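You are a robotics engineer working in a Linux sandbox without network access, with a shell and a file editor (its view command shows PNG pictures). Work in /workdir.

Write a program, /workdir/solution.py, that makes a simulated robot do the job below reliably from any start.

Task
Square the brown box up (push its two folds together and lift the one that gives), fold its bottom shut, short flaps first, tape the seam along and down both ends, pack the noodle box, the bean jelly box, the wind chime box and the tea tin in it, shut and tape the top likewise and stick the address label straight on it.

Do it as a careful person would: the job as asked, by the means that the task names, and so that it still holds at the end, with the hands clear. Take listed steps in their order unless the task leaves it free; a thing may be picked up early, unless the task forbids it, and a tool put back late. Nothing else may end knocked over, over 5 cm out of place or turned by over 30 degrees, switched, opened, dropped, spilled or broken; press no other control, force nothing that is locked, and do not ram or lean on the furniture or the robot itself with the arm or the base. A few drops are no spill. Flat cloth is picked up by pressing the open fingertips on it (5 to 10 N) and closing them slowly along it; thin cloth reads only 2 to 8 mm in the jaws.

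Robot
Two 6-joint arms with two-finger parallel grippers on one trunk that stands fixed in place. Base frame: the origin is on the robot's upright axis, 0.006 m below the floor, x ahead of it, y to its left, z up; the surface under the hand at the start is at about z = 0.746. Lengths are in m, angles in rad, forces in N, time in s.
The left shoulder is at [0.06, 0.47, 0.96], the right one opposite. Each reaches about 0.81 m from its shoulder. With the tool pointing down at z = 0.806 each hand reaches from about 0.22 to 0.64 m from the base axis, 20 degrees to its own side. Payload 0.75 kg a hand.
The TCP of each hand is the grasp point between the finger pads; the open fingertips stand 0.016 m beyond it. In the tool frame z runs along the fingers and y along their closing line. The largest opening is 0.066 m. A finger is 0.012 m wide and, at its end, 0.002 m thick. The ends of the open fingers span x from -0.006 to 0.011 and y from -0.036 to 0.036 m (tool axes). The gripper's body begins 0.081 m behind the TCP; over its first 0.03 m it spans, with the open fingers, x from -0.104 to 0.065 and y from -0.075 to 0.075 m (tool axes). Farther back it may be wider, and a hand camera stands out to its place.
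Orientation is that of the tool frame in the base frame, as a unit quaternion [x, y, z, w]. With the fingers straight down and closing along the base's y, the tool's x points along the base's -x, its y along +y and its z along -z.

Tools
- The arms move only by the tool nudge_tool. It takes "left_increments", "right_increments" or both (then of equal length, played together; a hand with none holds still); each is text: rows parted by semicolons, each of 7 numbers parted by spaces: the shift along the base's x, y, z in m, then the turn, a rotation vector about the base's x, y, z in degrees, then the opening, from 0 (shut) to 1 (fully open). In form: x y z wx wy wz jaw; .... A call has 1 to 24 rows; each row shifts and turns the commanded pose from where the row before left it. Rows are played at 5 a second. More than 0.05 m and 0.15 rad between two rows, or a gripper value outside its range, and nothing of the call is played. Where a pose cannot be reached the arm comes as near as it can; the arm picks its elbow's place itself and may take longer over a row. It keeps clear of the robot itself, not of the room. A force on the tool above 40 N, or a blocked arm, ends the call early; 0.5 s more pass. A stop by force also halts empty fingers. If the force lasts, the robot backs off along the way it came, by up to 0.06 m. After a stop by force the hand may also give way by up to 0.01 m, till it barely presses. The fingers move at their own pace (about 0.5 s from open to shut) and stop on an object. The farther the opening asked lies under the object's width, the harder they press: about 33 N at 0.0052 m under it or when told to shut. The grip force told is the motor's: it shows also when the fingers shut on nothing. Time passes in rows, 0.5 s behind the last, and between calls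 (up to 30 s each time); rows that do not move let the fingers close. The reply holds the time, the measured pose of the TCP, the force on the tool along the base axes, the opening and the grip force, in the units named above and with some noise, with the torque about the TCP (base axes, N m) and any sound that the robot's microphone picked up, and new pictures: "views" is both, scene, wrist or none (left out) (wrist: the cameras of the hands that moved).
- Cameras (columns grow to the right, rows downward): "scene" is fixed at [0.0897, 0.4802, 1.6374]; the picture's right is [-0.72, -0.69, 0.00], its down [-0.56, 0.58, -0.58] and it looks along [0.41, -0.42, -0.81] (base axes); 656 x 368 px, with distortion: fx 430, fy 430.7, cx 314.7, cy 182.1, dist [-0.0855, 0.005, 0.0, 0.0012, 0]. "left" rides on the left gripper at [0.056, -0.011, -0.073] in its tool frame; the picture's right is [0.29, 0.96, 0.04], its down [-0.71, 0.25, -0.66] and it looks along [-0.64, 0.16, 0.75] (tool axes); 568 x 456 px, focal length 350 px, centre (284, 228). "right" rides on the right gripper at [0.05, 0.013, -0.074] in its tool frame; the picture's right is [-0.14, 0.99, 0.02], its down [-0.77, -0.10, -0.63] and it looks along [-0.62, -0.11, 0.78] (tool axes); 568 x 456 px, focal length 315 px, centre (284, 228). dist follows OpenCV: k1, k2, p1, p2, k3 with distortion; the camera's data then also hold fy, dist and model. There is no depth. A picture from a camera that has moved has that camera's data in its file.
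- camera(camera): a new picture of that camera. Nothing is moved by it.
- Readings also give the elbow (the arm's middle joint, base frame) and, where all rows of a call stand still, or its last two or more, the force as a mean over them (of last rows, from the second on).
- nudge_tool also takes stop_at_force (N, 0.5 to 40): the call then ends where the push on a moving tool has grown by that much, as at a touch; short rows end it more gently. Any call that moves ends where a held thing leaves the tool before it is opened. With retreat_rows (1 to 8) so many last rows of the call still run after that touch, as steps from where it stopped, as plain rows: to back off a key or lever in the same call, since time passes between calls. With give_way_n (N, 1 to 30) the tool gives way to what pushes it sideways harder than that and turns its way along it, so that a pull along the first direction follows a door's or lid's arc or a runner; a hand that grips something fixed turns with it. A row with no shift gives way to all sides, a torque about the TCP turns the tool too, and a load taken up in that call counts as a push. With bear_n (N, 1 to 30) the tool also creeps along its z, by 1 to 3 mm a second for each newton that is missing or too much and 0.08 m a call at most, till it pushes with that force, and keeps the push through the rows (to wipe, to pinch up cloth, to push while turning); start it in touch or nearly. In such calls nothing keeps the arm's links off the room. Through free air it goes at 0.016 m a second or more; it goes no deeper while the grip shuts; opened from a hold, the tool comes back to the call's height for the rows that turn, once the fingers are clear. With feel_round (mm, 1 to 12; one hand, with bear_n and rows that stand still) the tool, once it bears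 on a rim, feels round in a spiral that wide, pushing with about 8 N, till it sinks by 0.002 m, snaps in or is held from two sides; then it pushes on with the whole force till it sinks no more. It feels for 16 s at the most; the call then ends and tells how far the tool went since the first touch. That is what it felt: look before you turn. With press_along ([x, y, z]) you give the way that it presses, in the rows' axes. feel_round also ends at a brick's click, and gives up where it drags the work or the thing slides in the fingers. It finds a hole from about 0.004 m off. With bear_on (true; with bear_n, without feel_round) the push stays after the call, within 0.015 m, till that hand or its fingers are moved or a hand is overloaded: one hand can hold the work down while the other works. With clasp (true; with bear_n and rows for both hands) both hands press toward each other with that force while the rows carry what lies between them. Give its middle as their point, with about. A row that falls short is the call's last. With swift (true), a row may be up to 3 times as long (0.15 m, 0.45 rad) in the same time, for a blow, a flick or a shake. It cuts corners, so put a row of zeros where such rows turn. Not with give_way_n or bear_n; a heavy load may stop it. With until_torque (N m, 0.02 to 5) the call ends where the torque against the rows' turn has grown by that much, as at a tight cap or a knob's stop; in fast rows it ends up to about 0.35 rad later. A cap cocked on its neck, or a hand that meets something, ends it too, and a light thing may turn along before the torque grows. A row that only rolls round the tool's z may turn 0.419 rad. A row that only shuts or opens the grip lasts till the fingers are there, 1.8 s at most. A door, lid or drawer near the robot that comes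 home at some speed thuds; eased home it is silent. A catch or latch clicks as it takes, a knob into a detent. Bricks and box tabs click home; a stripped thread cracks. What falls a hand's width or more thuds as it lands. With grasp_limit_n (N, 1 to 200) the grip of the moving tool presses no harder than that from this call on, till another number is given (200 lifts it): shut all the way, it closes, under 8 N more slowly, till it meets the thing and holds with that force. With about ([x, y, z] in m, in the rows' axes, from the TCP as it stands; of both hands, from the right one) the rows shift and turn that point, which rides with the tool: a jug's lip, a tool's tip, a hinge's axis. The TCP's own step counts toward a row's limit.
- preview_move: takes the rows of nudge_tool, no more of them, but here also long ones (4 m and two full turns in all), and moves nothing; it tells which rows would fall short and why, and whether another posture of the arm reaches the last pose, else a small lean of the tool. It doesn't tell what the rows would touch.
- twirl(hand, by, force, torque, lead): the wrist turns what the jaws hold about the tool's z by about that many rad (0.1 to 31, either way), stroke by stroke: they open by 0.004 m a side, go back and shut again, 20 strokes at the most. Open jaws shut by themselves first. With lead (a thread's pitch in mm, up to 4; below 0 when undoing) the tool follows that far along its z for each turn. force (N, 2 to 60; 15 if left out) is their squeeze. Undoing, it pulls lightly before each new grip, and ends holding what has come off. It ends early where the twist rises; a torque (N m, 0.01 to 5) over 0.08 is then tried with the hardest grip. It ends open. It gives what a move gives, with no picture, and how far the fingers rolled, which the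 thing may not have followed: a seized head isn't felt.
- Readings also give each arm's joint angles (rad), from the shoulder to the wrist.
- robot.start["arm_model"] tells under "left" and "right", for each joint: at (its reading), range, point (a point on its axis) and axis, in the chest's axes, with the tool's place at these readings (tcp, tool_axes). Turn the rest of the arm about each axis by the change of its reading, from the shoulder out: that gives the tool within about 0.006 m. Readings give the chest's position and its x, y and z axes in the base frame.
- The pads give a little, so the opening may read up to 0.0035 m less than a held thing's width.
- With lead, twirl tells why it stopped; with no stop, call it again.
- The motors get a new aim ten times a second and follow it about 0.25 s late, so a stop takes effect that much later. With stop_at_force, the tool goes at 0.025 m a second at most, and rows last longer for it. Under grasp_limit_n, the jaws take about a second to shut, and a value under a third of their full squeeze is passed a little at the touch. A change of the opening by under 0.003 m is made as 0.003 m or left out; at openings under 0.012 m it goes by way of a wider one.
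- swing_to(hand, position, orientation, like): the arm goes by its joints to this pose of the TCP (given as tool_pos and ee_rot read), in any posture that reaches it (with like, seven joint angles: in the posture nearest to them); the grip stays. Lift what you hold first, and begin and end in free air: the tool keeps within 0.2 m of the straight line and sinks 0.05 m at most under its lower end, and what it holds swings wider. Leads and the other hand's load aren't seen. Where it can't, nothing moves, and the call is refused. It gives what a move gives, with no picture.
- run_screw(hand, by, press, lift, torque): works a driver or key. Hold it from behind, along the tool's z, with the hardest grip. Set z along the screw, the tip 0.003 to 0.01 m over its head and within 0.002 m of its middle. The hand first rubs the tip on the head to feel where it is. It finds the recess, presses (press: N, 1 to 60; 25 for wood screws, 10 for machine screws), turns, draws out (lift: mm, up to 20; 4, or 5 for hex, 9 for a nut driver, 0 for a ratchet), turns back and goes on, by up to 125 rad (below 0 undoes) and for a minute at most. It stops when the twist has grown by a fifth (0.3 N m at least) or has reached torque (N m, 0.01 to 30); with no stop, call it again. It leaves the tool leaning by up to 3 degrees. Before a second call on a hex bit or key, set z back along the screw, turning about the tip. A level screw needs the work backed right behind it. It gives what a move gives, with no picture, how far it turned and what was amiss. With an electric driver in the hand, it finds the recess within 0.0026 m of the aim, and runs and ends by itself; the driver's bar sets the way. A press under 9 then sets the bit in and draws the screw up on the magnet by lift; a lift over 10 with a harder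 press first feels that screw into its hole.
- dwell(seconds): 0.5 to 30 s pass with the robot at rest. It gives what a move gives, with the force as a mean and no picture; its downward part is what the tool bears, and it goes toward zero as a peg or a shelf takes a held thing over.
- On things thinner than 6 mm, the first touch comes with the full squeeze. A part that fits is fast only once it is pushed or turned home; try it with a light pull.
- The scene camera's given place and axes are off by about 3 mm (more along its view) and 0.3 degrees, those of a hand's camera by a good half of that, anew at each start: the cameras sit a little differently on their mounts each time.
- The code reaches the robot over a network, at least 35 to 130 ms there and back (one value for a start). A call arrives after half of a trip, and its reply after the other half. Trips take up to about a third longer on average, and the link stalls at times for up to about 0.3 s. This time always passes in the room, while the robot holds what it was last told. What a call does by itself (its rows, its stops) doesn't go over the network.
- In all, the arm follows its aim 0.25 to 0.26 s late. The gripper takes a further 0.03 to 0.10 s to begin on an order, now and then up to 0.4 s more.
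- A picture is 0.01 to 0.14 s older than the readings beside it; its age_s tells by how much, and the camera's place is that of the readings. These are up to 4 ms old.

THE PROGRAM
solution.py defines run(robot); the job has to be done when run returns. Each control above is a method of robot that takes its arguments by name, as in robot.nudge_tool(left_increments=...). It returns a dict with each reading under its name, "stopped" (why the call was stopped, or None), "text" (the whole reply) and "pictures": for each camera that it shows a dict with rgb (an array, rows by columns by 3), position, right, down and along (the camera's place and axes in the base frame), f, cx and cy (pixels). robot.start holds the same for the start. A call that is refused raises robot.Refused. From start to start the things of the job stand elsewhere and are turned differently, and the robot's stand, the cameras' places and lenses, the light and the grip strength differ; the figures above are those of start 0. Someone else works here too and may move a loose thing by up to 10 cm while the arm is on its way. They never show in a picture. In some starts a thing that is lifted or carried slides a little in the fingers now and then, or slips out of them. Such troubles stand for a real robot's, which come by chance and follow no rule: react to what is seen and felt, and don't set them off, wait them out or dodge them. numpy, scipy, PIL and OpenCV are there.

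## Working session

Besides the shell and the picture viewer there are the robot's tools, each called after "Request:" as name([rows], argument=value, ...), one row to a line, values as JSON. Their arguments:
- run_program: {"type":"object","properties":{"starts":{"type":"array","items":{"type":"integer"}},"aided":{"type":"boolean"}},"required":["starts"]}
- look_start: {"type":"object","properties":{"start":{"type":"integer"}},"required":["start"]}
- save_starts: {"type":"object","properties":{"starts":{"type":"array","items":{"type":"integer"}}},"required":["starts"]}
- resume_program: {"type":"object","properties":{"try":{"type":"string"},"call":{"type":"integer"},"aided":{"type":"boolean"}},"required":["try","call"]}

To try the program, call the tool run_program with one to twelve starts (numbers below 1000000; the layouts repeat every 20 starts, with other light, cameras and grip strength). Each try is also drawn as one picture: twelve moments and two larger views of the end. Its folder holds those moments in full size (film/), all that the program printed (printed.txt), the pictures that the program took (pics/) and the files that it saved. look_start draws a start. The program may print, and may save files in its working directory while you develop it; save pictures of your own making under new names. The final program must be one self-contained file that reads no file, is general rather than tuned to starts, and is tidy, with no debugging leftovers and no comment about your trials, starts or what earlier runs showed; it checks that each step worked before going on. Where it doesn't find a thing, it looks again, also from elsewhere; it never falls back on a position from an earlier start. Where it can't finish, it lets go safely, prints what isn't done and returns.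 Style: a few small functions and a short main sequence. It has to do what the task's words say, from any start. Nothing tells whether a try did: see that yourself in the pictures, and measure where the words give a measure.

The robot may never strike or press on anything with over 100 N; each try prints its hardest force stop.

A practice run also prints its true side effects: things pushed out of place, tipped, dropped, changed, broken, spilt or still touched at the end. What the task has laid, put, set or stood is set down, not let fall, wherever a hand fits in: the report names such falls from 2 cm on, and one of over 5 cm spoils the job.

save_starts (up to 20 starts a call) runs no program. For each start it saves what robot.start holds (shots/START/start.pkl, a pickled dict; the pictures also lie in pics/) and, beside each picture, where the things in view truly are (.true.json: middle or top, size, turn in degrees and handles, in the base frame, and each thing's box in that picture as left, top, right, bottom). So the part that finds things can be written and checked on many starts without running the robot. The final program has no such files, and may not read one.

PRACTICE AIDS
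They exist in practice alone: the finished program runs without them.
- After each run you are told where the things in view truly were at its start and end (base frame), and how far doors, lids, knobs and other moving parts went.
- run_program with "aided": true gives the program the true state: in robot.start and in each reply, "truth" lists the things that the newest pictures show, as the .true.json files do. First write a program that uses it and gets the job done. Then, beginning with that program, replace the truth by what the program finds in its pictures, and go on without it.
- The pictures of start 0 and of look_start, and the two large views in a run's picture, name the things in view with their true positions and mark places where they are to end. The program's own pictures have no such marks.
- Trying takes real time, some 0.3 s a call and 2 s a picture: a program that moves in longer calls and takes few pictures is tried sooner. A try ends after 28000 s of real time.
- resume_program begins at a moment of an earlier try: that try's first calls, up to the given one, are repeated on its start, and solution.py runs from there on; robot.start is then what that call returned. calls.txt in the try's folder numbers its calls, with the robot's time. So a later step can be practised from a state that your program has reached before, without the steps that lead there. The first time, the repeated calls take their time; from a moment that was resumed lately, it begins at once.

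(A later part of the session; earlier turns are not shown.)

Request:
run_program(starts=[0], aided=true)

```text
start 0: the program ran to its end; ended at 3 s after 6 calls; force stops 0; side effects: none; picture: runs/003_start0/film.png
truly, at the start (base frame, m): brown box middle [0.45, 0.071, 0.748], turned -92.0 degrees; noodle box middle [0.419, 0.25, 0.762], turned -91.0 degrees; brown box inside top [0.405, 0.073, 0.83], turned -92.0 degrees; bean jelly box middle [0.487, 0.33, 0.761], turned -90.0 degrees; wind chime box middle [0.454, 0.414, 0.773], turned -49.0 degrees; tea tin middle [0.324, -0.237, 0.781], turned -74.0 degrees; address label middle [0.608, 0.296, 0.821], turned -92.0 degrees; brown box back bottom flap middle [0.353, -0.086, 0.757], turned to 0.0 degrees (shut 90.0, open 0.0); brown box back wall middle [0.444, -0.089, 0.757], turned to 178.0 degrees (shut 90.0, open 0.0); brown box front bottom flap middle [0.358, 0.074, 0.748], turned to 0.0 degrees (shut 90.0, open 0.0); brown box left bottom flap middle [0.364, 0.109, 0.755], turned to 0.0 degrees (shut 90.0, open 0.0); brown box left wall middle [0.451, 0.106, 0.755], turned to 2.0 degrees (shut 90.0, open 0.0); brown box back top flap middle [0.535, -0.092, 0.757], turned to 0.0 degrees (shut 90.0, open 0.0); brown box front top flap middle [0.541, 0.068, 0.748], turned to 0.0 degrees (shut 90.0, open 0.0); brown box left top flap middle [0.538, 0.103, 0.755], turned to 0.0 degrees (shut 90.0, open 0.0); label feeder middle [0.634, 0.295, 0.784], turned -92.0 degrees
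truly, at the end (base frame, m): brown box middle [0.45, 0.071, 0.748], turned -92.0 degrees; noodle box middle [0.419, 0.25, 0.762], turned -91.0 degrees; brown box inside top [0.405, 0.073, 0.83], turned -92.0 degrees; bean jelly box middle [0.487, 0.33, 0.761], turned -90.0 degrees; wind chime box middle [0.454, 0.414, 0.773], turned -49.0 degrees; tea tin middle [0.324, -0.237, 0.781], turned -74.0 degrees; address label middle [0.608, 0.296, 0.821], turned -92.0 degrees; red tape gun middle [0.476, -0.341, 0.775], turned 4.0 degrees; brown box right bottom flap middle [0.356, -0.121, 0.751], turned to -0.0 degrees (shut 90.0, open 0.0); brown box right wall middle [0.443, -0.124, 0.751], turned to 2.0 degrees (shut 90.0, open 0.0); brown box back bottom flap middle [0.353, -0.086, 0.757], turned to 0.0 degrees (shut 90.0, open 0.0); brown box back wall middle [0.444, -0.089, 0.757], turned to 178.0 degrees (shut 90.0, open 0.0); recycling crate middle [0.592, -0.574, 0.78], turned -92.0 degrees; magazine bundle middle [0.534, 0.571, 0.763], turned -92.0 degrees; brown box back top flap middle [0.535, -0.092, 0.757], turned to 0.0 degrees (shut 90.0, open 0.0)
truly, parts that move: brown box back bottom flap turns from 90 (shut) to 0 (open) degrees: 0 at the start, 0 to 0 on the way, 0 at the end; brown box back wall turns from 90 (shut) to 0 (open) degrees: 178 at the start, 178 to 178 on the way, 178 at the end; brown box front bottom flap turns from 90 (shut) to 0 (open) degrees: 0 at the start, 0 to 0 on the way, 0 at the end; brown box left bottom flap turns from 90 (shut) to 0 (open) degrees: 0 at the start, 0 to 0 on the way, 0 at the end; brown box left wall turns from 90 (shut) to 0 (open) degrees: 2 at the start, 2 to 2 on the way, 2 at the end; brown box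 back top flap turns from 90 (shut) to 0 (open) degrees: 0 at the start, 0 to 0 on the way, 0 at the end; brown box front top flap turns from 90 (shut) to 0 (open) degrees: 0 at the start, 0 to 0 on the way, 0 at the end; brown box left top flap turns from 90 (shut) to 0 (open) degrees: 0 at the start, 0 to 0 on the way, 0 at the end
truth': [{'name': 'brown box', 'centre': [0.45, 0.071, 0.748], 'size': [0.23, 0.101, 0.004], 'yaw': -92.0, 'tilt': 0, 'foot_top_z': [0.746, 0.75]}, {'name': 'noodle box', 'centre': [0.419, 0.25, 0.762], 'size': [0.05, 0.17, 0.032], 'yaw': -91.0, 'tilt': 0, 'foot_top_z': [0.746, 0.778]}, {'name': 'brown box inside', 'top': [0.405, 0.073, 0.83], 'size': [0.218, 0.148], 'yaw': -92.0}, {'name': 'bean jelly box', 'centre': [0.487, 0.33, 0.761], 'size': [0.044, 0.125, 0.03], 'yaw': -90.0, 'tilt': 0, 'foot_top_z': [0.746, 0.776]}, {'name': 'wind chime box', 'centre': [0.454, 0.414, 0.773], 'size': [0.054, 0.056, 0.054], 'yaw': -49.0, 'tilt': 0, 'foot_top_z': [0.746, 0.8]}, {'name': 'tea tin', 'centre': [0.324, -0.237, 0.781], 'size': [0.048, 0.048, 0.069], 'yaw': -74.0, 'tilt': 0, 'foot_top_z': [0.746, 0.816]}, {'name': 'address label', 'centre': [0.608, 0.296, 0.821], 'size': [0.076, 0.114, 0.0], 'yaw': -92.0, 'tilt': 0, 'foot_top_z': [0.821, 0.822]}, {'name': 'red tape gun', 'centre': [0.476, -0.341, 0.775], 'size': [0.307, 0.125, 0.058], 'yaw': 4.0, 'tilt': 0, 'foot_top_z': [0.746, 0.804], 'handles': [[0.384, -0.364, 0.775]]}, {'name': 'brown box right bottom flap', 'centre': [0.356, -0.121, 0.751], 'handles': [[0.324, -0.094, 0.75]], 'moves': 'turns', 'axis': [0.03, 1.0, -0.03], 'pivot': [0.396, -0.122, 0.751], 'now': -0.0, 'shut_open': [90.0, 0.0]}, {'name': 'brown box right wall', 'centre': [0.443, -0.124, 0.751], 'moves': 'turns', 'axis': [-1.0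, 0.03, 0.0], 'pivot': [0.446, -0.044, 0.75], 'now': 2.0, 'shut_open': [90.0, 0.0]}, {'name': 'brown box back bottom flap', 'centre': [0.353, -0.086, 0.757], 'handles': [[0.319, -0.122, 0.757]], 'moves': 'turns', 'axis': [-0.03, -1.0, 0.0], 'pivot': [0.394, -0.087, 0.757], 'now': 0.0, 'shut_open': [90.0, 0.0]}, {'name': 'brown box back wall', 'centre': [0.444, -0.089, 0.757], 'moves': 'turns', 'axis': [-1.0, 0.03, 0.0], 'pivot': [0.44, -0.204, 0.755], 'now': 178.0, 'shut_open': [90.0, 0.0]}, {'name': 'recycling crate', 'centre': [0.592, -0.574, 0.78], 'size': [0.174, 0.473, 0.068], 'yaw': -92.0, 'tilt': 0, 'foot_top_z': [0.746, 0.815]}, {'name': 'magazine bundle', 'centre': [0.534, 0.571, 0.763], 'size': [0.162, 0.283, 0.034], 'yaw': -92.0, 'tilt': 0, 'foot_top_z': [0.746, 0.78]}, {'name': 'brown box back top flap', 'centre': [0.535, -0.092, 0.757], 'handles': [[0.568, -0.093, 0.757]], 'moves': 'turns', 'axis': [0.03, 1.0, 0.0], 'pivot': [0.495, -0.091, 0.757], 'now': 0.0, 'shut_open': [90.0, 0.0]}], 'pictures': {}}
```

```bash
cd /workdir; ls -R runs/003_start0; cut -c1-330 runs/003_start0/printed.txt | grep -v "^{'name"; cat runs/003_start0/calls.txt
```

```text
runs/003_start0:
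calls.txt
film
film.png
pics
printed.txt
solution.py

runs/003_start0/film:
00_0s.png
01_0s.png
02_0s.png
03_2s.png
04_2s.png
05_2s.png
06_2s.png
07_2s.png
08_2s.png
09_3s.png
10_3s.png
11_3s.png

runs/003_start0/pics:
000_left.json
000_left.png
000_right.json
000_right.png
000_scene.json
000_scene.png
002_scene.json
002_scene.png
003_right.json
003_right.png
004_left.json
004_left.png
005_right.json
005_right.png
/workdir/runs/003_start0 ['.link', 'solution.py', 'printed.txt', 'pics']
True
1.8224961757659912
clock: 2.2
left_tool_pos: [0.3619, 0.5568, 1.1087]
left_ee_rot: [0.001, 1.0, -0.001, 0.002]
left_contact_force: [-10.4, -4.1, -8.9]
left_torque: [0.15, -0.33, 0.05]
left_gripper_width: 0.066
left_grasp_force: 0.0
left_joint angles: [-0.281, -0.141, 0.0, 1.567, 0.002, 1.712, -0.283]
left_elbow: [0.076, 0.4751, 1.265]
right_tool_pos: [0.3501, -0.3753, 0.979]
right_ee_rot: [-0.002, 1.0, -0.001, -0.012]
right_contact_force: [12.5, 4.8, 2.1]
right_torque: [-0.04, 0.33, -0.04]
right_gripper_width: 0.066
right_grasp_force: 0.1
right_joint angles: [0.312, -0.12, 0.0, 1.983, 0.005, 1.306, 0.305]
right_elbow: [0.082, -0.4628, 1.265]
left joints allow a turn about the tool's z of: [2.618, -3.316]
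right joints allow a turn about the tool's z of: [2.618, -3.316]
chest position: [-0.0, 0.0002, 0.9602]
chest axes: [[1.0, 0.0, 0.0], [0.0, 1.0, 0.0], [0.0, 0.0, 1.0]]
dict_keys(['stopped', 'text', 'clock', 'left_tool_pos', 'left_ee_rot', 'left_contact_force', 'left_torque', 'left_gripper_width', 'left_grasp_force', 'left_joint angles', 'left_elbow', 'right_tool_pos', 'right_ee_rot', 'right_contact_force', 'right_torque', 'right_gripper_width', 'right_grasp_force', 'right_joint angles', 'right
0.6625447273254395
0.4137110710144043
0.4531514644622803
taken
dict_keys(['stopped', 'text', 'taken', 'truth', 'pictures'])
{'stopped': None, 'text': 'right hand would fall short: row 1 (row 1: the arm is stretched; short by 0.147 m and 0.0 rad; no clear posture reaches the last pose from here)', 'right hand would fall short': 'row 1 (row 1: the arm is stretched; short by 0.147 m and 0.0 rad; no clear posture reaches the last pose from here)', 'truth
1 2.2 s nudge_tool
2 2.2 s camera
3 2.3 s camera
4 2.4 s camera
5 2.5 s camera
6 2.6 s preview_move
```

View /workdir/runs/003_start0/film.png

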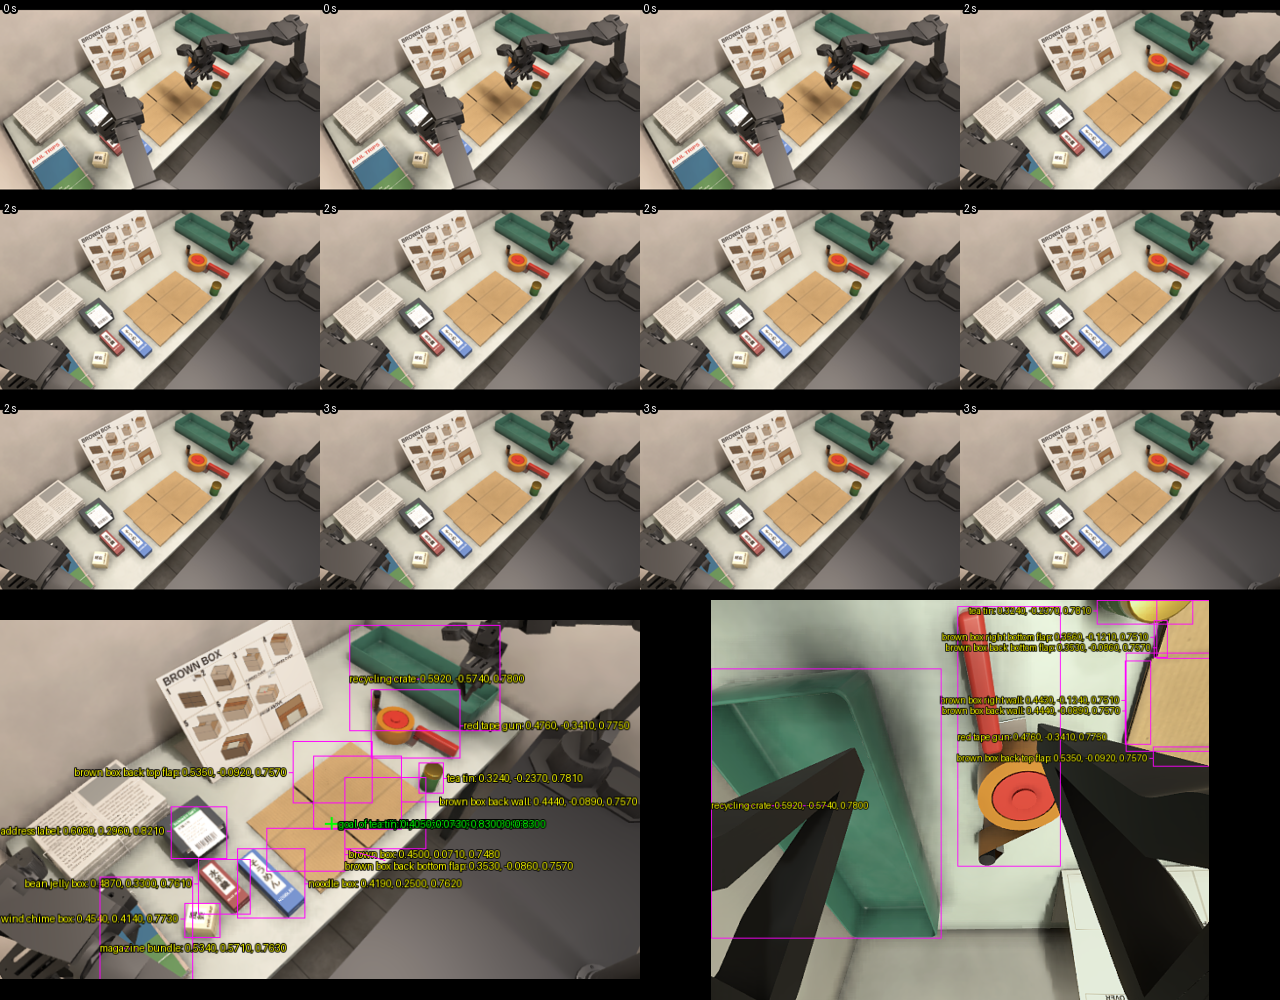

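```bash
cd /workdir; python3 -c "
import pickle,numpy as np
from scipy.spatial.transform import Rotation as Rot
np.set_printoptions(precision=2,suppress=True)
for i in range(0,20,2):
    d=pickle.load(open(f'shots/{i}/start.pkl','rb'))
    s=f'{i} '+str(d['pictures']['scene']['rgb'].shape[:2])+str(d['pictures']['scene']['dist'][:2])
    for h in ('left','right'):
        p=d['pictures'][h];R=Rot.from_quat(d[h+'_ee_rot']).as_matrix()
        s+=f' | {np.array(d[h+\"_tool_pos\"])} {(R.T@(p[\"position\"]-d[h+\"_tool_pos\"])*1000).round()} {R.T@p[\"along\"]} {p[\"f\"]:.0f} {\"dist\" in p}'
    print(s, d['arm_model']['left']['point'][1])
import cv2
ims=[cv2.resize(cv2.imread(f'shots/{i}/pics/000_{h}.png'),None,fx=.55,fy=.55,interpolation=cv2.INTER_AREA) for h in ('left','right') for i in range(1,6)]
cv2.imwrite('tmp/a.png',np.vstack([np.hstack(ims[i*5:i*5+5]) for i in range(2)]))
"
```

```text
0 (368, 656)[-0.09  0.01] | [0.36 0.32 1.03] [ 56. -10. -72.] [-0.64  0.16  0.75] 350 False | [ 0.35 -0.06  0.98] [ 49.  14. -73.] [-0.62 -0.11  0.78] 315 False [0.06, 0.47, 0.0]
2 (368, 656)[-0.1   0.02] | [0.36 0.22 1.05] [ 53. -18. -72.] [-0.6   0.23  0.76] 352 False | [ 0.35 -0.07  1.02] [ 49.   8. -72.] [-0.61 -0.1   0.79] 353 False [0.06, 0.47, 0.0]
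4 (368, 656)[-0.11  0.  ] | [0.33 0.33 1.  ] [ 44. -15. -70.] [-0.55  0.09  0.83] 347 False | [ 0.35 -0.03  0.99] [ 54.  17. -73.] [-0.51 -0.17  0.84] 358 False [0.06, 0.47, 0.0]
6 (368, 656)[-0.05  0.02] | [0.31 0.17 1.05] [ 47. -16. -75.] [-0.62  0.11  0.78] 380 False | [ 0.33 -0.12  1.05] [ 45.  17. -69.] [-0.54 -0.13  0.83] 360 False [0.06, 0.47, 0.0]
8 (368, 656)[-0.06  0.02] | [0.37 0.25 1.06] [ 44. -14. -71.] [-0.58  0.19  0.79] 308 False | [ 0.35 -0.06  0.97] [ 47.   9. -69.] [-0.62 -0.16  0.77] 376 False [0.06, 0.47, 0.0]
10 (368, 656)[-0.06  0.01] | [0.37 0.19 1.02] [ 47. -16. -73.] [-0.56  0.19  0.81] 313 False | [ 0.34 -0.08  0.98] [ 53.  16. -73.] [-0.63 -0.19  0.75] 343 False [0.06, 0.47, 0.0]
12 (368, 656)[-0.09  0.01] | [0.36 0.21 1.03] [ 52. -15. -72.] [-0.58  0.2   0.79] 317 False | [ 0.33 -0.13  1.  ] [ 48.  18. -71.] [-0.55 -0.19  0.81] 337 False [0.06, 0.47, 0.0]
14 (368, 656)[-0.08  0.02] | [0.43 0.31 1.  ] [ 46. -16. -70.] [-0.65  0.14  0.75] 331 False | [ 0.34 -0.09  1.01] [ 47.  15. -68.] [-0.54 -0.15  0.83] 313 False [0.06, 0.47, 0.0]
16 (368, 656)[-0.05  0.02] | [0.31 0.17 1.06] [ 46. -13. -69.] [-0.56  0.18  0.81] 355 False | [ 0.34 -0.08  1.04] [ 53.  19. -74.] [-0.56 -0.14  0.82] 352 False [0.06, 0.47, 0.0]
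18 (368, 656)[-0.07  0.02] | [0.32 0.27 1.07] [ 46. -16. -72.] [-0.51  0.18  0.84] 345 False | [ 0.29 -0.05  1.04] [ 51.  12. -71.] [-0.59 -0.15  0.79] 352 False [0.06, 0.47, 0.0]
```

View /workdir/tmp/a.png

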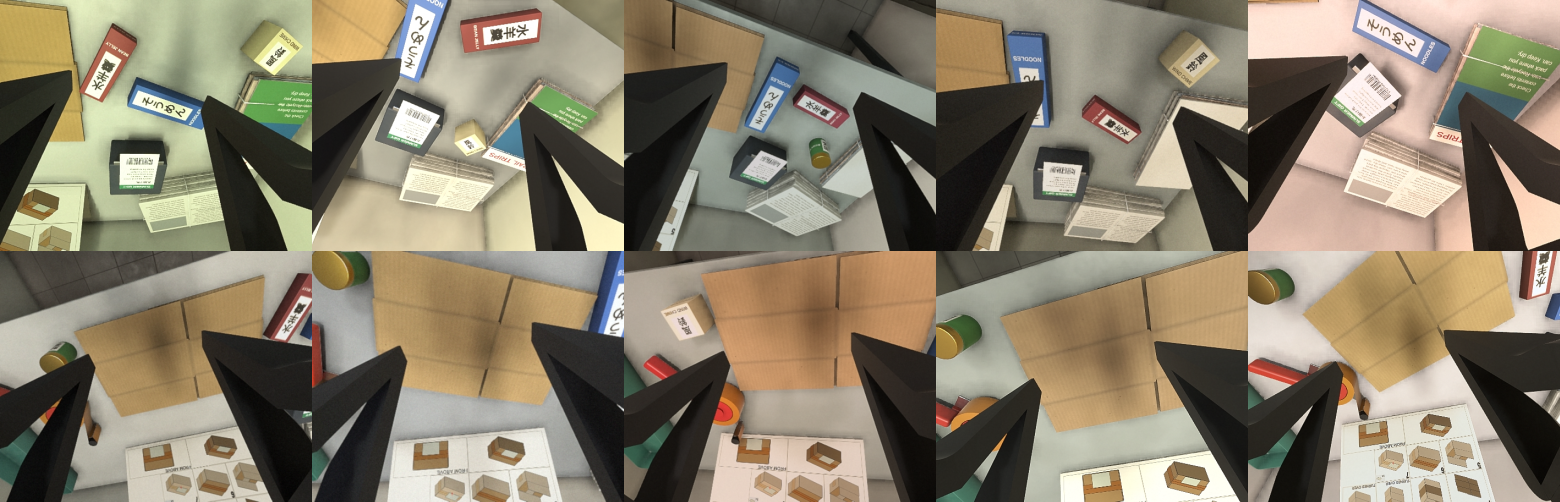

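```bash
mkdir -p /workdir/dev; cd /workdir; cat > dev/base.py <<'EOF'
import numpy as np
from scipy.spatial.transform import Rotation as Rot
np.set_printoptions(precision=4, suppress=True, linewidth=200)
X, Y, Z = np.eye(3)
SHOULDER = {'left': np.array([0.06, 0.47, 0.96]), 'right': np.array([0.06, -0.47, 0.96])}
SIGN = {'left': -1.0, 'right': 1.0}
UPPER, FORE, TOOL, CRANK = 0.3059, 0.300, 0.200, 0.1965
LOW = np.array([-3.054, -1.815, 0.035, -3.054, -1.832, -3.054])
HIGH = np.array([3.054, 1.221, 3.106, 3.054, 2.199, 3.054])

def vec(*a): return np.array(a, float)
def unit(v): v = np.asarray(v, float); return v / np.linalg.norm(v)
def turn(axis, deg): return Rot.from_rotvec(unit(axis) * np.radians(deg)).as_matrix()
def rotvec(R): return Rot.from_matrix(R).as_rotvec()
def rmat(v): return Rot.from_rotvec(v).as_matrix()
def frame(z, y=None, x=None):
    z = unit(z)
    if y is not None:
        x = unit(np.cross(y, z)); y = np.cross(z, x)
    else:
        y = unit(np.cross(z, x)); x = np.cross(y, z)
    return np.column_stack([x, y, z])
def rz(a): c, s = np.cos(a), np.sin(a); return np.array([[c, -s, 0], [s, c, 0], [0, 0, 1]])
def ry(a): c, s = np.cos(a), np.sin(a); return np.array([[c, 0, s], [0, 1, 0], [-s, 0, c]])

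def fk(side, q, full=False):
    s = SIGN[side]
    B = rz(s * q[0])
    elbow = SHOULDER[side] + B @ ry(q[1] + CRANK) @ Z * UPPER
    F = B @ ry(q[1] + q[2])
    wrist = elbow + F @ Z * FORE
    R = F @ rz(s * q[3]) @ ry(q[4]) @ rz(s * q[5])
    p = wrist + R @ Z * TOOL
    return (p, R, elbow, wrist) if full else (p, R)

def ik(side, p, R):
    s = SIGN[side]
    w = p - R[:, 2] * TOOL - SHOULDER[side]
    d = np.linalg.norm(w)
    if d > UPPER + FORE - 1e-4: return []
    yaw = np.arctan2(w[1], w[0])
    lean = np.arctan2(np.hypot(w[0], w[1]), w[2])
    a = np.arccos(np.clip((UPPER**2 + d*d - FORE**2) / (2*UPPER*d), -1, 1))
    b = np.arccos(np.clip((FORE**2 + d*d - UPPER**2) / (2*FORE*d), -1, 1))
    q2 = lean - a - CRANK; q3 = lean + b - q2
    M = (rz(yaw) @ ry(q2 + q3)).T @ R
    out = []
    for k in (1, -1):
        q5 = k * np.arccos(np.clip(M[2, 2], -1, 1))
        q4 = np.arctan2(k*M[1, 2], k*M[0, 2]); q6 = np.arctan2(k*M[2, 1], -k*M[2, 0])
        q = np.array([s*yaw, q2, q3, s*q4, q5, s*q6])
        if np.all(q > LOW) and np.all(q < HIGH): out.append(q)
    return out

def reach(side, p, R): return np.linalg.norm(p - R[:, 2]*TOOL - SHOULDER[side])
EOF
cat > dev/mot0.py <<'EOF'
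from base import *
class Bot:
    def __init__(s, robot):
        s.robot = robot; s.r = robot.start; s.jaw = {'left': 1, 'right': 1}
        if 'left_tool_pos' not in s.r: s.r = robot.dwell(seconds=0.5)
        s.cmd = {h: s.pose(h) for h in s.jaw}
    def pose(s, h): return np.array(s.r[h+'_tool_pos']), Rot.from_quat(s.r[h+'_ee_rot']).as_matrix()
    def q(s, h): return np.delete(np.array(s.r[h+'_joint angles']), 2)
    def go(s, h, p, R, jaw=None, step=0.03, **kw):
        if jaw is not None: s.jaw[h] = jaw
        p0, R0 = s.cmd[h]; w = rotvec(R @ R0.T)
        n = int(max(1, np.ceil(np.linalg.norm(p-p0)/step), np.ceil(np.linalg.norm(w)/0.13)))
        row = ' '.join('%.6f' % v for v in [*((p-p0)/n), *np.degrees(w/n), s.jaw[h]])
        while n > 0:
            s.r = s.robot.nudge_tool(**{h+'_increments': ';'.join([row]*min(n, 24))}, **kw); n -= 24
        s.cmd[h] = (p, R); s.say(h)
    def say(s, h):
        p, R = s.pose(h); pf, Rf = fk(h, s.q(h))
        print(h, s.r['clock'], 'err mm', ((p-s.cmd[h][0])*1000).round(1), 'deg', np.degrees(rotvec(R@s.cmd[h][1].T)).round(1), 'fk', ((pf-p)*1000).round(1), np.degrees(rotvec(R@Rf.T)).round(2), 'F', s.r[h+'_contact_force'], s.r['stopped'])
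    def swing(s, h, p, R):
        q = min(ik(h, p, R), key=lambda q: np.abs(q-s.q(h)).sum())
        s.r = s.robot.swing_to(hand=h, position=list(p), orientation=list(Rot.from_matrix(R).as_quat()), like=list(np.insert(q, 2, 0)))
        s.cmd[h] = (p, R); s.say(h)
EOF
cat > solution.py <<'EOF'
import sys; sys.path.insert(0,'/workdir/dev')
from mot0 import *
def run(robot):
    b=Bot(robot)
    cam={}
    for h in ('left','right'):
        c=robot.start['pictures'][h]; p,R=b.pose(h)
        cam[h]=(R.T@(c['position']-p), R.T@np.column_stack([c['right'],c['down'],c['along']]))
    def look(h,target,dirn,dist,up=100):
        # ray 'up' px above the centre goes through target
        t,C=cam[h]; dirn=unit(dirn)
        ray=unit(C@vec(0,-up,330))
        side=unit(np.cross(Z,target-SHOULDER[h])) if abs(dirn[2])>0.9 else unit(np.cross(Z,dirn))
        R=frame(dirn,y=side)@frame(ray,y=Y).T
        p=target-dirn*dist-R@t
        print('look',p,R[:,2],reach(h,p,R))
        p0,R0=b.cmd[h]
        b.go(h,vec(p0[0],p0[1],max(p0[2],0.93)),R0)
        b.go(h,vec(p[0],p[1],max(p[2],0.93)),R)
        b.go(h,p,R); robot.camera(camera=h)
    g=vec(0.49,-0.341,0.775)
    look('right',g,vec(0.1,0,-1),0.25,60)
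    look('right',g,vec(0.3,0.8,-0.7),0.25)
    look('right',g,vec(0.3,-0.8,-0.6),0.22)
    look('right',g+vec(0.08,0,0),vec(0.1,-0.5,-0.8),0.17)
    look('right',g+vec(-0.05,0,0),vec(0.5,-0.4,-0.8),0.16)
    look('right',vec(0.72,-0.1,0.9),vec(1,0.15,-0.55),0.22)
    look('left',vec(0.6,0.296,0.82),vec(0.1,0,-1),0.2)
    look('left',vec(0.6,0.296,0.8),vec(0.3,-1,-0.4),0.22)
    look('left',vec(0.6,0.296,0.8),vec(1,0,-0.35),0.2)
    b.go('right',vec(0.35,-0.4,1.0),frame(-Z,y=Y))
    look('left',vec(0.72,0.05,0.92),vec(1,-0.15,-0.55),0.2)
    for i in range(4):
        b.go('left',*b.cmd['left'])
EOF
cat > dev/mont.py <<'EOF'
import sys,glob,cv2,numpy as np
# usage: mont.py out cols scale files...   (hand pics are rotated 180)
out,cols,sc=sys.argv[1],int(sys.argv[2]),float(sys.argv[3])
ims=[]
for f in sys.argv[4:]:
    im=cv2.imread(f)
    if f.endswith('left.png') or f.endswith('right.png'): im=im[::-1,::-1].copy()
    im=cv2.resize(im,None,fx=sc,fy=sc,interpolation=cv2.INTER_AREA if sc<1 else cv2.INTER_CUBIC)
    cv2.putText(im,f.split('/')[-1][:-4],(3,14),0,0.5,(0,255,255),1); ims.append(im)
H=max(i.shape[0] for i in ims);W=max(i.shape[1] for i in ims)
ims=[np.pad(i,((0,H-i.shape[0]),(0,W-i.shape[1]),(0,0))) for i in ims]
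while len(ims)%cols: ims.append(np.zeros_like(ims[0]))
cv2.imwrite(out,np.vstack([np.hstack(ims[i:i+cols]) for i in range(0,len(ims),cols)]))
EOF
```

```text
(no output)
```

Request:
run_program(starts=[0], aided=true)

```text
start 0: the program ran to its end; ended at 53 s after 45 calls; force stops 0; side effects: none; picture: runs/004_start0/film.png
truly, at the start (base frame, m): brown box middle [0.45, 0.071, 0.748], turned -92.0 degrees; noodle box middle [0.419, 0.25, 0.762], turned -91.0 degrees; brown box inside top [0.405, 0.073, 0.83], turned -92.0 degrees; bean jelly box middle [0.487, 0.33, 0.761], turned -90.0 degrees; wind chime box middle [0.454, 0.414, 0.773], turned -49.0 degrees; tea tin middle [0.324, -0.237, 0.781], turned -74.0 degrees; address label middle [0.608, 0.296, 0.821], turned -92.0 degrees; brown box back bottom flap middle [0.353, -0.086, 0.757], turned to 0.0 degrees (shut 90.0, open 0.0); brown box back wall middle [0.444, -0.089, 0.757], turned to 178.0 degrees (shut 90.0, open 0.0); brown box front bottom flap middle [0.358, 0.074, 0.748], turned to 0.0 degrees (shut 90.0, open 0.0); brown box left bottom flap middle [0.364, 0.109, 0.755], turned to 0.0 degrees (shut 90.0, open 0.0); brown box left wall middle [0.451, 0.106, 0.755], turned to 2.0 degrees (shut 90.0, open 0.0); brown box back top flap middle [0.535, -0.092, 0.757], turned to 0.0 degrees (shut 90.0, open 0.0); brown box front top flap middle [0.541, 0.068, 0.748], turned to 0.0 degrees (shut 90.0, open 0.0); brown box left top flap middle [0.538, 0.103, 0.755], turned to 0.0 degrees (shut 90.0, open 0.0); label feeder middle [0.634, 0.295, 0.784], turned -92.0 degrees
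truly, at the end (base frame, m): noodle box middle [0.419, 0.25, 0.762], turned -91.0 degrees; brown box inside top [0.405, 0.073, 0.83], turned -92.0 degrees; bean jelly box middle [0.487, 0.33, 0.761], turned -90.0 degrees; wind chime box middle [0.454, 0.414, 0.773], turned -49.0 degrees; tea tin middle [0.324, -0.237, 0.781], turned -74.0 degrees; address label middle [0.608, 0.296, 0.821], turned -92.0 degrees; brown box left top flap middle [0.538, 0.103, 0.755], turned to 0.0 degrees (shut 90.0, open 0.0); brown box front top flap middle [0.541, 0.068, 0.748], turned to 0.0 degrees (shut 90.0, open 0.0); red tape gun middle [0.476, -0.341, 0.775], turned 4.0 degrees; brown box left wall middle [0.451, 0.106, 0.755], turned to 2.0 degrees (shut 90.0, open 0.0); label feeder middle [0.634, 0.295, 0.784], turned -92.0 degrees; brown box back top flap middle [0.535, -0.092, 0.757], turned to 0.0 degrees (shut 90.0, open 0.0); box leaflet middle [0.829, -0.052, 0.879], turned -92.0 degrees; brown box left bottom flap middle [0.364, 0.109, 0.755], turned to 0.0 degrees (shut 90.0, open 0.0); brown box back wall middle [0.444, -0.089, 0.757], turned to 178.0 degrees (shut 90.0, open 0.0); brown box front bottom flap middle [0.358, 0.074, 0.748], turned to 0.0 degrees (shut 90.0, open 0.0)
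truly, parts that move: brown box back bottom flap turns from 90 (shut) to 0 (open) degrees: 0 at the start, 0 to 0 on the way, 0 at the end; brown box back wall turns from 90 (shut) to 0 (open) degrees: 178 at the start, 178 to 178 on the way, 178 at the end; brown box front bottom flap turns from 90 (shut) to 0 (open) degrees: 0 at the start, 0 to 0 on the way, 0 at the end; brown box left bottom flap turns from 90 (shut) to 0 (open) degrees: 0 at the start, 0 to 0 on the way, 0 at the end; brown box left wall turns from 90 (shut) to 0 (open) degrees: 2 at the start, 2 to 2 on the way, 2 at the end; brown box back top flap turns from 90 (shut) to 0 (open) degrees: 0 at the start, 0 to 0 on the way, 0 at the end; brown box front top flap turns from 90 (shut) to 0 (open) degrees: 0 at the start, 0 to 0 on the way, 0 at the end; brown box left top flap turns from 90 (shut) to 0 (open) degrees: 0 at the start, 0 to 0 on the way, 0 at the end
1 -1.   1.4] deg [0.5 0.2 0.1] fk [ 0.4 -0.   0.6] [-0.05  0.02 -0.03] F [-19.4, -14.6, -4.3] None
look [0.6101 0.2919 0.9323] [-0.3174  0.0513 -0.9469] 0.6618591656157742
left 29.2 err mm [0.1 0.2 0. ] deg [ 0.1  0.  -0. ] fk [-0.2 -0.2 -0.4] [ 0.03 -0.04  0.07] F [0.0, 1.0, 0.2] None
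left 31.5 err mm [-53.4   4.3  16.7] deg [-0.1 -3.5  4.1] fk [-0.4  0.1 -0.3] [ 0.02 -0.11  0.03] F [-11.7, 2.5, 0.4] None
left 32.3 err mm [-52.6   4.3  18.4] deg [-0.2 -3.8  4.1] fk [-0.3 -0.2 -0.1] [ 0.01 -0.01  0.08] F [-8.4, 2.4, 1.2] None
look [0.5696 0.4063 0.8668] [ 0.1295 -0.6972 -0.705 ] 0.49190904572671373
left 33.2 err mm [-52.6   4.3  18.4] deg [-0.2 -3.8  4.1] fk [-0.3 -0.2 -0.1] [ 0.01 -0.01  0.08] F [-8.3, 3.0, 0.5] None
left 36.2 err mm [-51.    5.2  23.8] deg [-4.4  2.2  2.8] fk [ 0.2  0.  -0.8] [-0.03  0.01 -0.05] F [2.0, -0.3, 4.1] None
left 37.4 err mm [-54.3   4.7  24.8] deg [-4.9  2.4  2.3] fk [-0.1  0.2 -0.3] [-0.03 -0.03  0.02] F [2.3, 0.5, 4.4] None
look [0.5026 0.2986 0.8568] [ 0.7253 -0.0763 -0.6842] 0.3376964726032323
left 38.6 err mm [-55.8   4.8   3.9] deg [-5.4  4.7  3. ] fk [-0.  -0.4 -0.4] [-0.08 -0.02  0.22] F [0.0, -0.7, -7.5] None
left 41.1 err mm [-39.2  27.   11.9] deg [ -3.4  -2.3 -12.5] fk [-0.1 -0.3 -0.8] [-0.02 -0.12  0.03] F [12.6, -1.8, -2.1] None
left 41.9 err mm [-39.6  27.2  84.6] deg [ -3.7  -2.1 -12.2] fk [ 0.1 -0.5 -0.6] [ 0.   -0.05  0.08] F [12.3, -2.8, -2.4] None
right 45.1 err mm [2.5 2.8 2.1] deg [0.8 0.1 0.2] fk [-0.   0.1 -0.4] [-0.06 -0.11  0.02] F [11.4, 3.6, 0.7] None
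look [0.6343 0.0654 0.9917] [ 0.5879 -0.1654 -0.7919] 0.6186812091898154
left 46.0 err mm [-39.7  27.2  11.5] deg [ -3.7  -2.1 -12.1] fk [ 0.4 -0.2  0.2] [-0.06  0.12  0.1 ] F [12.0, -3.3, -2.4] None
left 49.0 err mm [-40.8  29.5  14.2] deg [ -5.5  -2.4 -11.2] fk [ 0.6 -0.1  0.3] [0.06 0.01 0.01] F [-16.0, 13.0, -4.7] None
left 49.8 err mm [-40.3  28.8  14.9] deg [ -5.6  -2.4 -11.1] fk [ 0.1 -0.1 -0.2] [-0.12 -0.07  0.07] F [-17.8, 13.7, -5.7] None
left 50.7 err mm [-40.3  28.8  14.9] deg [ -5.6  -2.4 -11.1] fk [ 0.1 -0.1 -0.2] [-0.12 -0.07  0.07] F [-17.1, 13.7, -5.1] None
left 51.5 err mm [-40.3  28.8  14.9] deg [ -5.6  -2.4 -11.1] fk [ 0.1 -0.1 -0.2] [-0.12 -0.07  0.07] F [-17.3, 13.2, -5.1] None
left 52.3 err mm [-40.3  28.8  14.9] deg [ -5.6  -2.4 -11.1] fk [ 0.1 -0.1 -0.2] [-0.12 -0.07  0.07] F [-18.0, 13.5, -5.0] None
left 53.0 err mm [-40.3  28.8  14.9] deg [ -5.6  -2.4 -11.1] fk [ 0.1 -0.1 -0.2] [-0.12 -0.07  0.07] F [-17.9, 13.9, -4.9] None
```

```bash
cd /workdir; head -24 runs/004_start0/printed.txt | sed 's/fk .* F/F/'; python3 dev/mont.py tmp/a.png 3 1.1 $(ls runs/004_start0/pics/0*right.png | tail -n +2)
```

```text
look [ 0.4841 -0.3446  0.9369] [-0.3884 -0.0618 -0.9194] 0.5446047774777868
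right 0.8 err mm [-0.2  0.2  0. ] deg [ 0.1  0.  -0. ] F [4.0, 5.9, 2.4] None
right 3.5 err mm [-2.3  2.7  5.8] deg [ 1.1 -0.1 -0.8] F [-19.8, -5.6, -3.7] None
right 4.3 err mm [-1.7  1.9  5.1] deg [ 1.3 -0.1 -0.7] F [-20.8, -4.9, -3.9] None
look [ 0.457 -0.451  0.893] [ 0.1041  0.4732 -0.8748] 0.39859846041006153
right 5.2 err mm [-1.7  1.9  5.1] deg [ 1.3 -0.1 -0.7] F [-20.9, -4.7, -4.1] None
right 7.8 err mm [-1.2  2.  -2.4] deg [0.9 2.7 0.3] F [15.3, -2.7, -2.1] None
right 8.8 err mm [-0.   1.8 10.8] deg [0.9 0.9 0.8] F [2.6, -0.8, 5.7] None
look [ 0.4482 -0.2515  0.8669] [ 0.255  -0.4845 -0.8368] 0.46761476866084684
right 9.8 err mm [-3.6  2.9 -7.4] deg [1.4 3.1 0.7] F [0.0, 1.6, -8.7] None
right 14.2 err mm [-2.1 -1.4  6. ] deg [-0.8 -0.6  1. ] F [-10.7, -10.9, -0.8] None
right 15.4 err mm [-1.3  0.4 10.2] deg [-0.5 -0.8  0.5] F [0.6, 1.5, 6.1] None
look [ 0.5567 -0.314   0.8553] [ 0.1032 -0.1661 -0.9807] 0.520395468418003
right 16.7 err mm [ -2.9  -1.9 -11.4] deg [-2.4  0.8  0.5] F [-0.1, -0.3, -7.6] None
right 18.3 err mm [-3.3  1.8  4.1] deg [-1.3 -0.7  0.3] F [-17.4, -8.5, -3.4] None
right 19.4 err mm [-0.8  2.3 10.4] deg [-0.8 -0.8  0.3] F [2.7, 1.9, 5.2] None
look [ 0.4107 -0.3275  0.8439] [ 0.2673 -0.1259 -0.9554] 0.34944212779970024
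right 20.7 err mm [ -3.3   0.4 -16.1] deg [-1.8  1.6  0.1] F [-0.6, 1.2, -8.2] None
right 22.5 err mm [ 1.1  1.5 -1.7] deg [-0.5  0.5 -0.5] F [11.8, 6.7, -1.3] None
right 23.7 err mm [-1.   1.2 11.2] deg [ 0.2 -1.1  0. ] F [1.9, 1.2, 6.2] None
look [ 0.6141 -0.1237  0.9801] [ 0.6177  0.1621 -0.7695] 0.5604869137286744
right 24.9 err mm [-4.6 -1.5 -6.8] deg [-0.8  0.7 -0.1] F [0.2, -1.0, -8.7] None
right 27.5 err mm [-3.3 -2.4  1.6] deg [0.3 0.3 0.1] F [-17.7, -15.2, -3.2] None
right 28.3 err mm [-2.1 -1.   1.4] deg [0.5 0.2 0.1] F [-19.4, -14.6, -4.3] None
```

View /workdir/tmp/a.png

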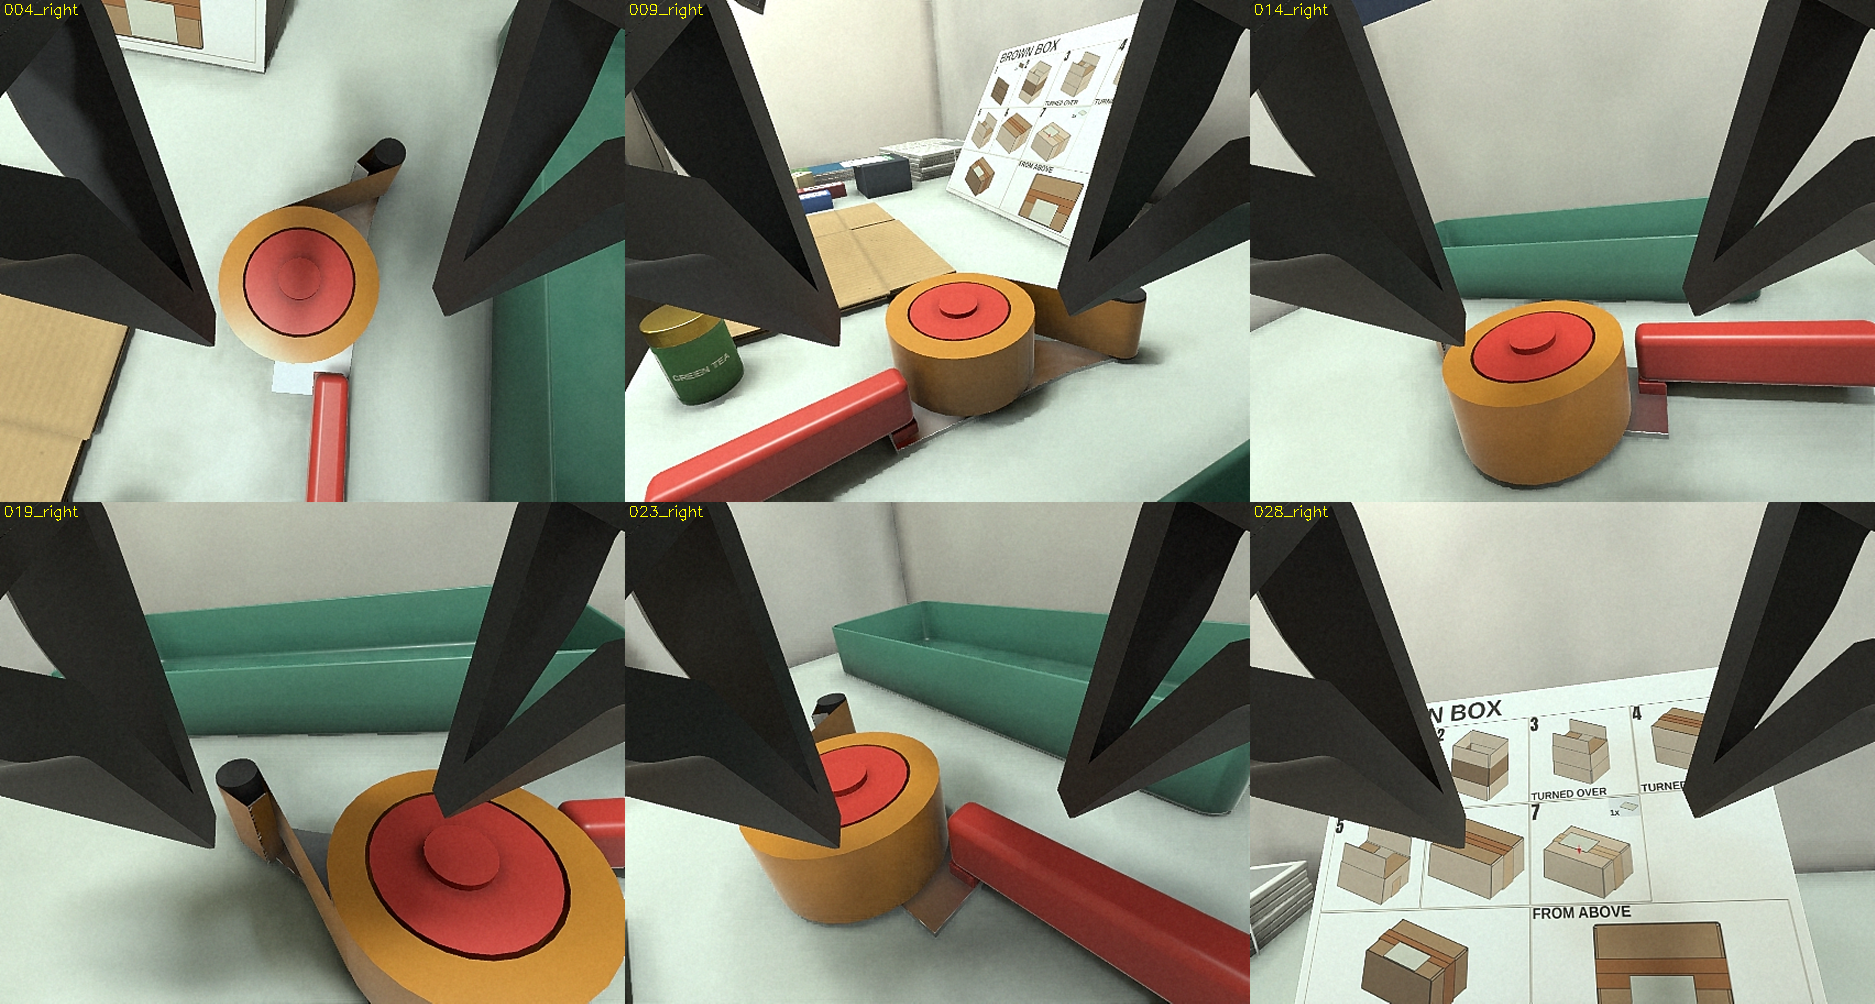

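```bash
cd /workdir; python3 -c "
import cv2,numpy as np
def c(f,x,y,r):
    im=cv2.imread('runs/004_start0/pics/'+f)[::-1,::-1]
    x=int(x/1.1);y=int(y/1.1)
    return cv2.resize(im[y-r:y+r,x-r:x+r],(500,500),interpolation=cv2.INTER_CUBIC)
cv2.imwrite('tmp/b.png',np.hstack([c('004_right.png',365,180,55),c('019_right.png',270,325,70),c('023_right.png',205,220,35)]))
"; python3 dev/mont.py tmp/a.png 2 1.1 $(ls runs/004_start0/pics/0*left.png | tail -n +2)
```

```text
(no output)
```

View /workdir/tmp/b.png

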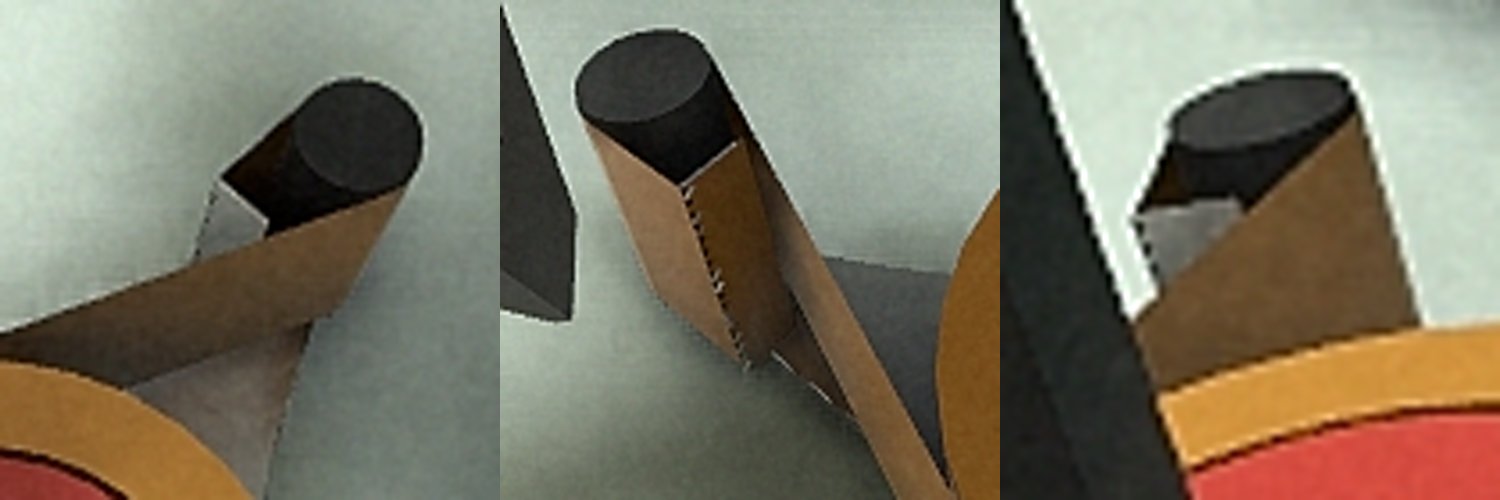

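View /workdir/tmp/a.png

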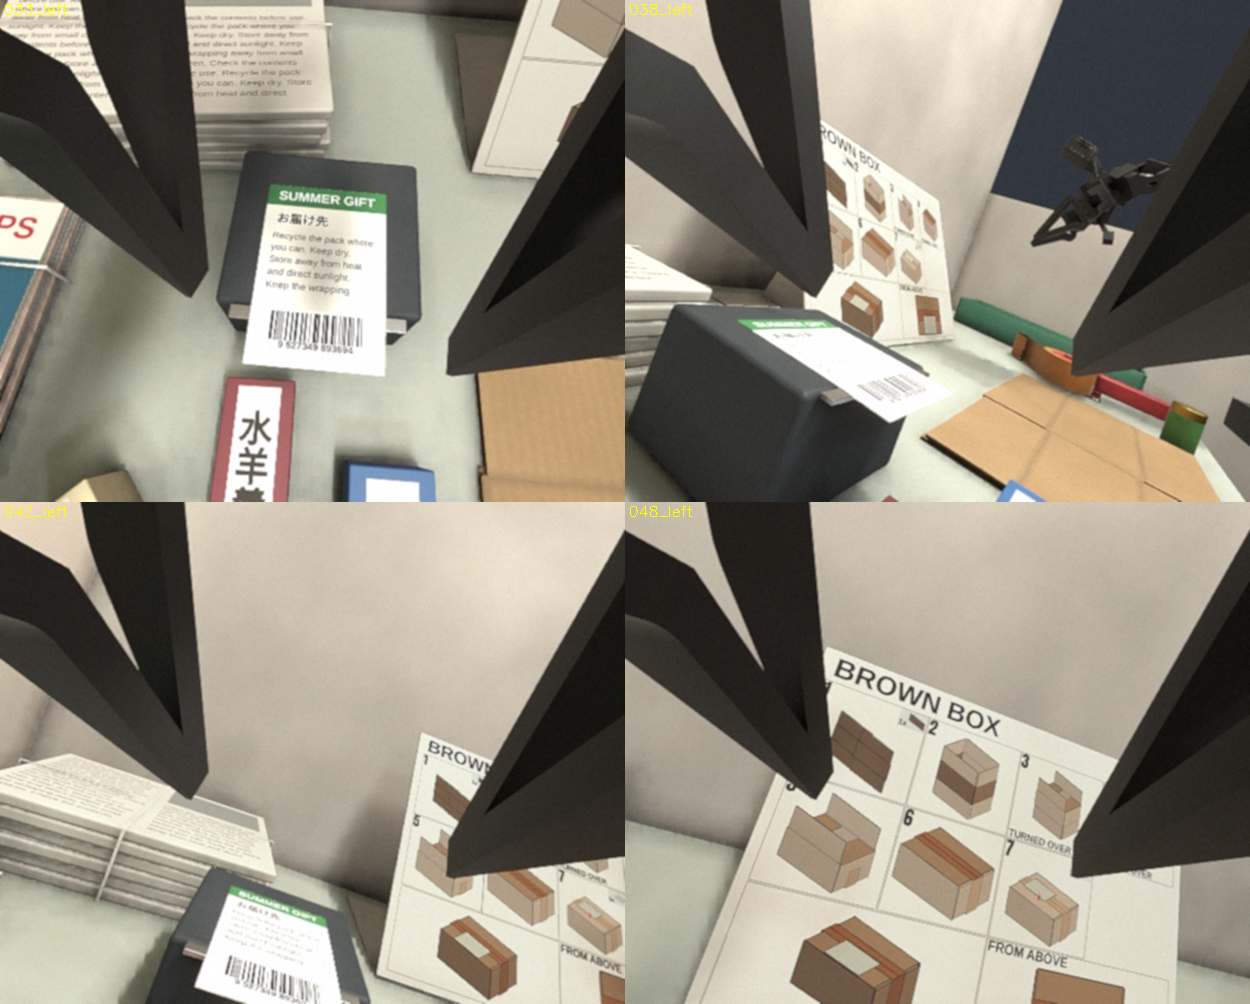

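```bash
cd /workdir; python3 -c "
import cv2,numpy as np
a=cv2.imread('runs/004_start0/pics/028_right.png')[::-1,::-1][180:456,50:500]
b=cv2.imread('shots/0/pics/000_right.png')[::-1,::-1][0:150,90:380]
a=cv2.resize(a,None,fx=2.6,fy=2.6,interpolation=cv2.INTER_CUBIC)
b=cv2.resize(b,(a.shape[1],int(150*a.shape[1]/290)),interpolation=cv2.INTER_CUBIC)
cv2.imwrite('tmp/b.png',np.vstack([a[:560],b[250:]]))
"
```

```text
(no output)
```

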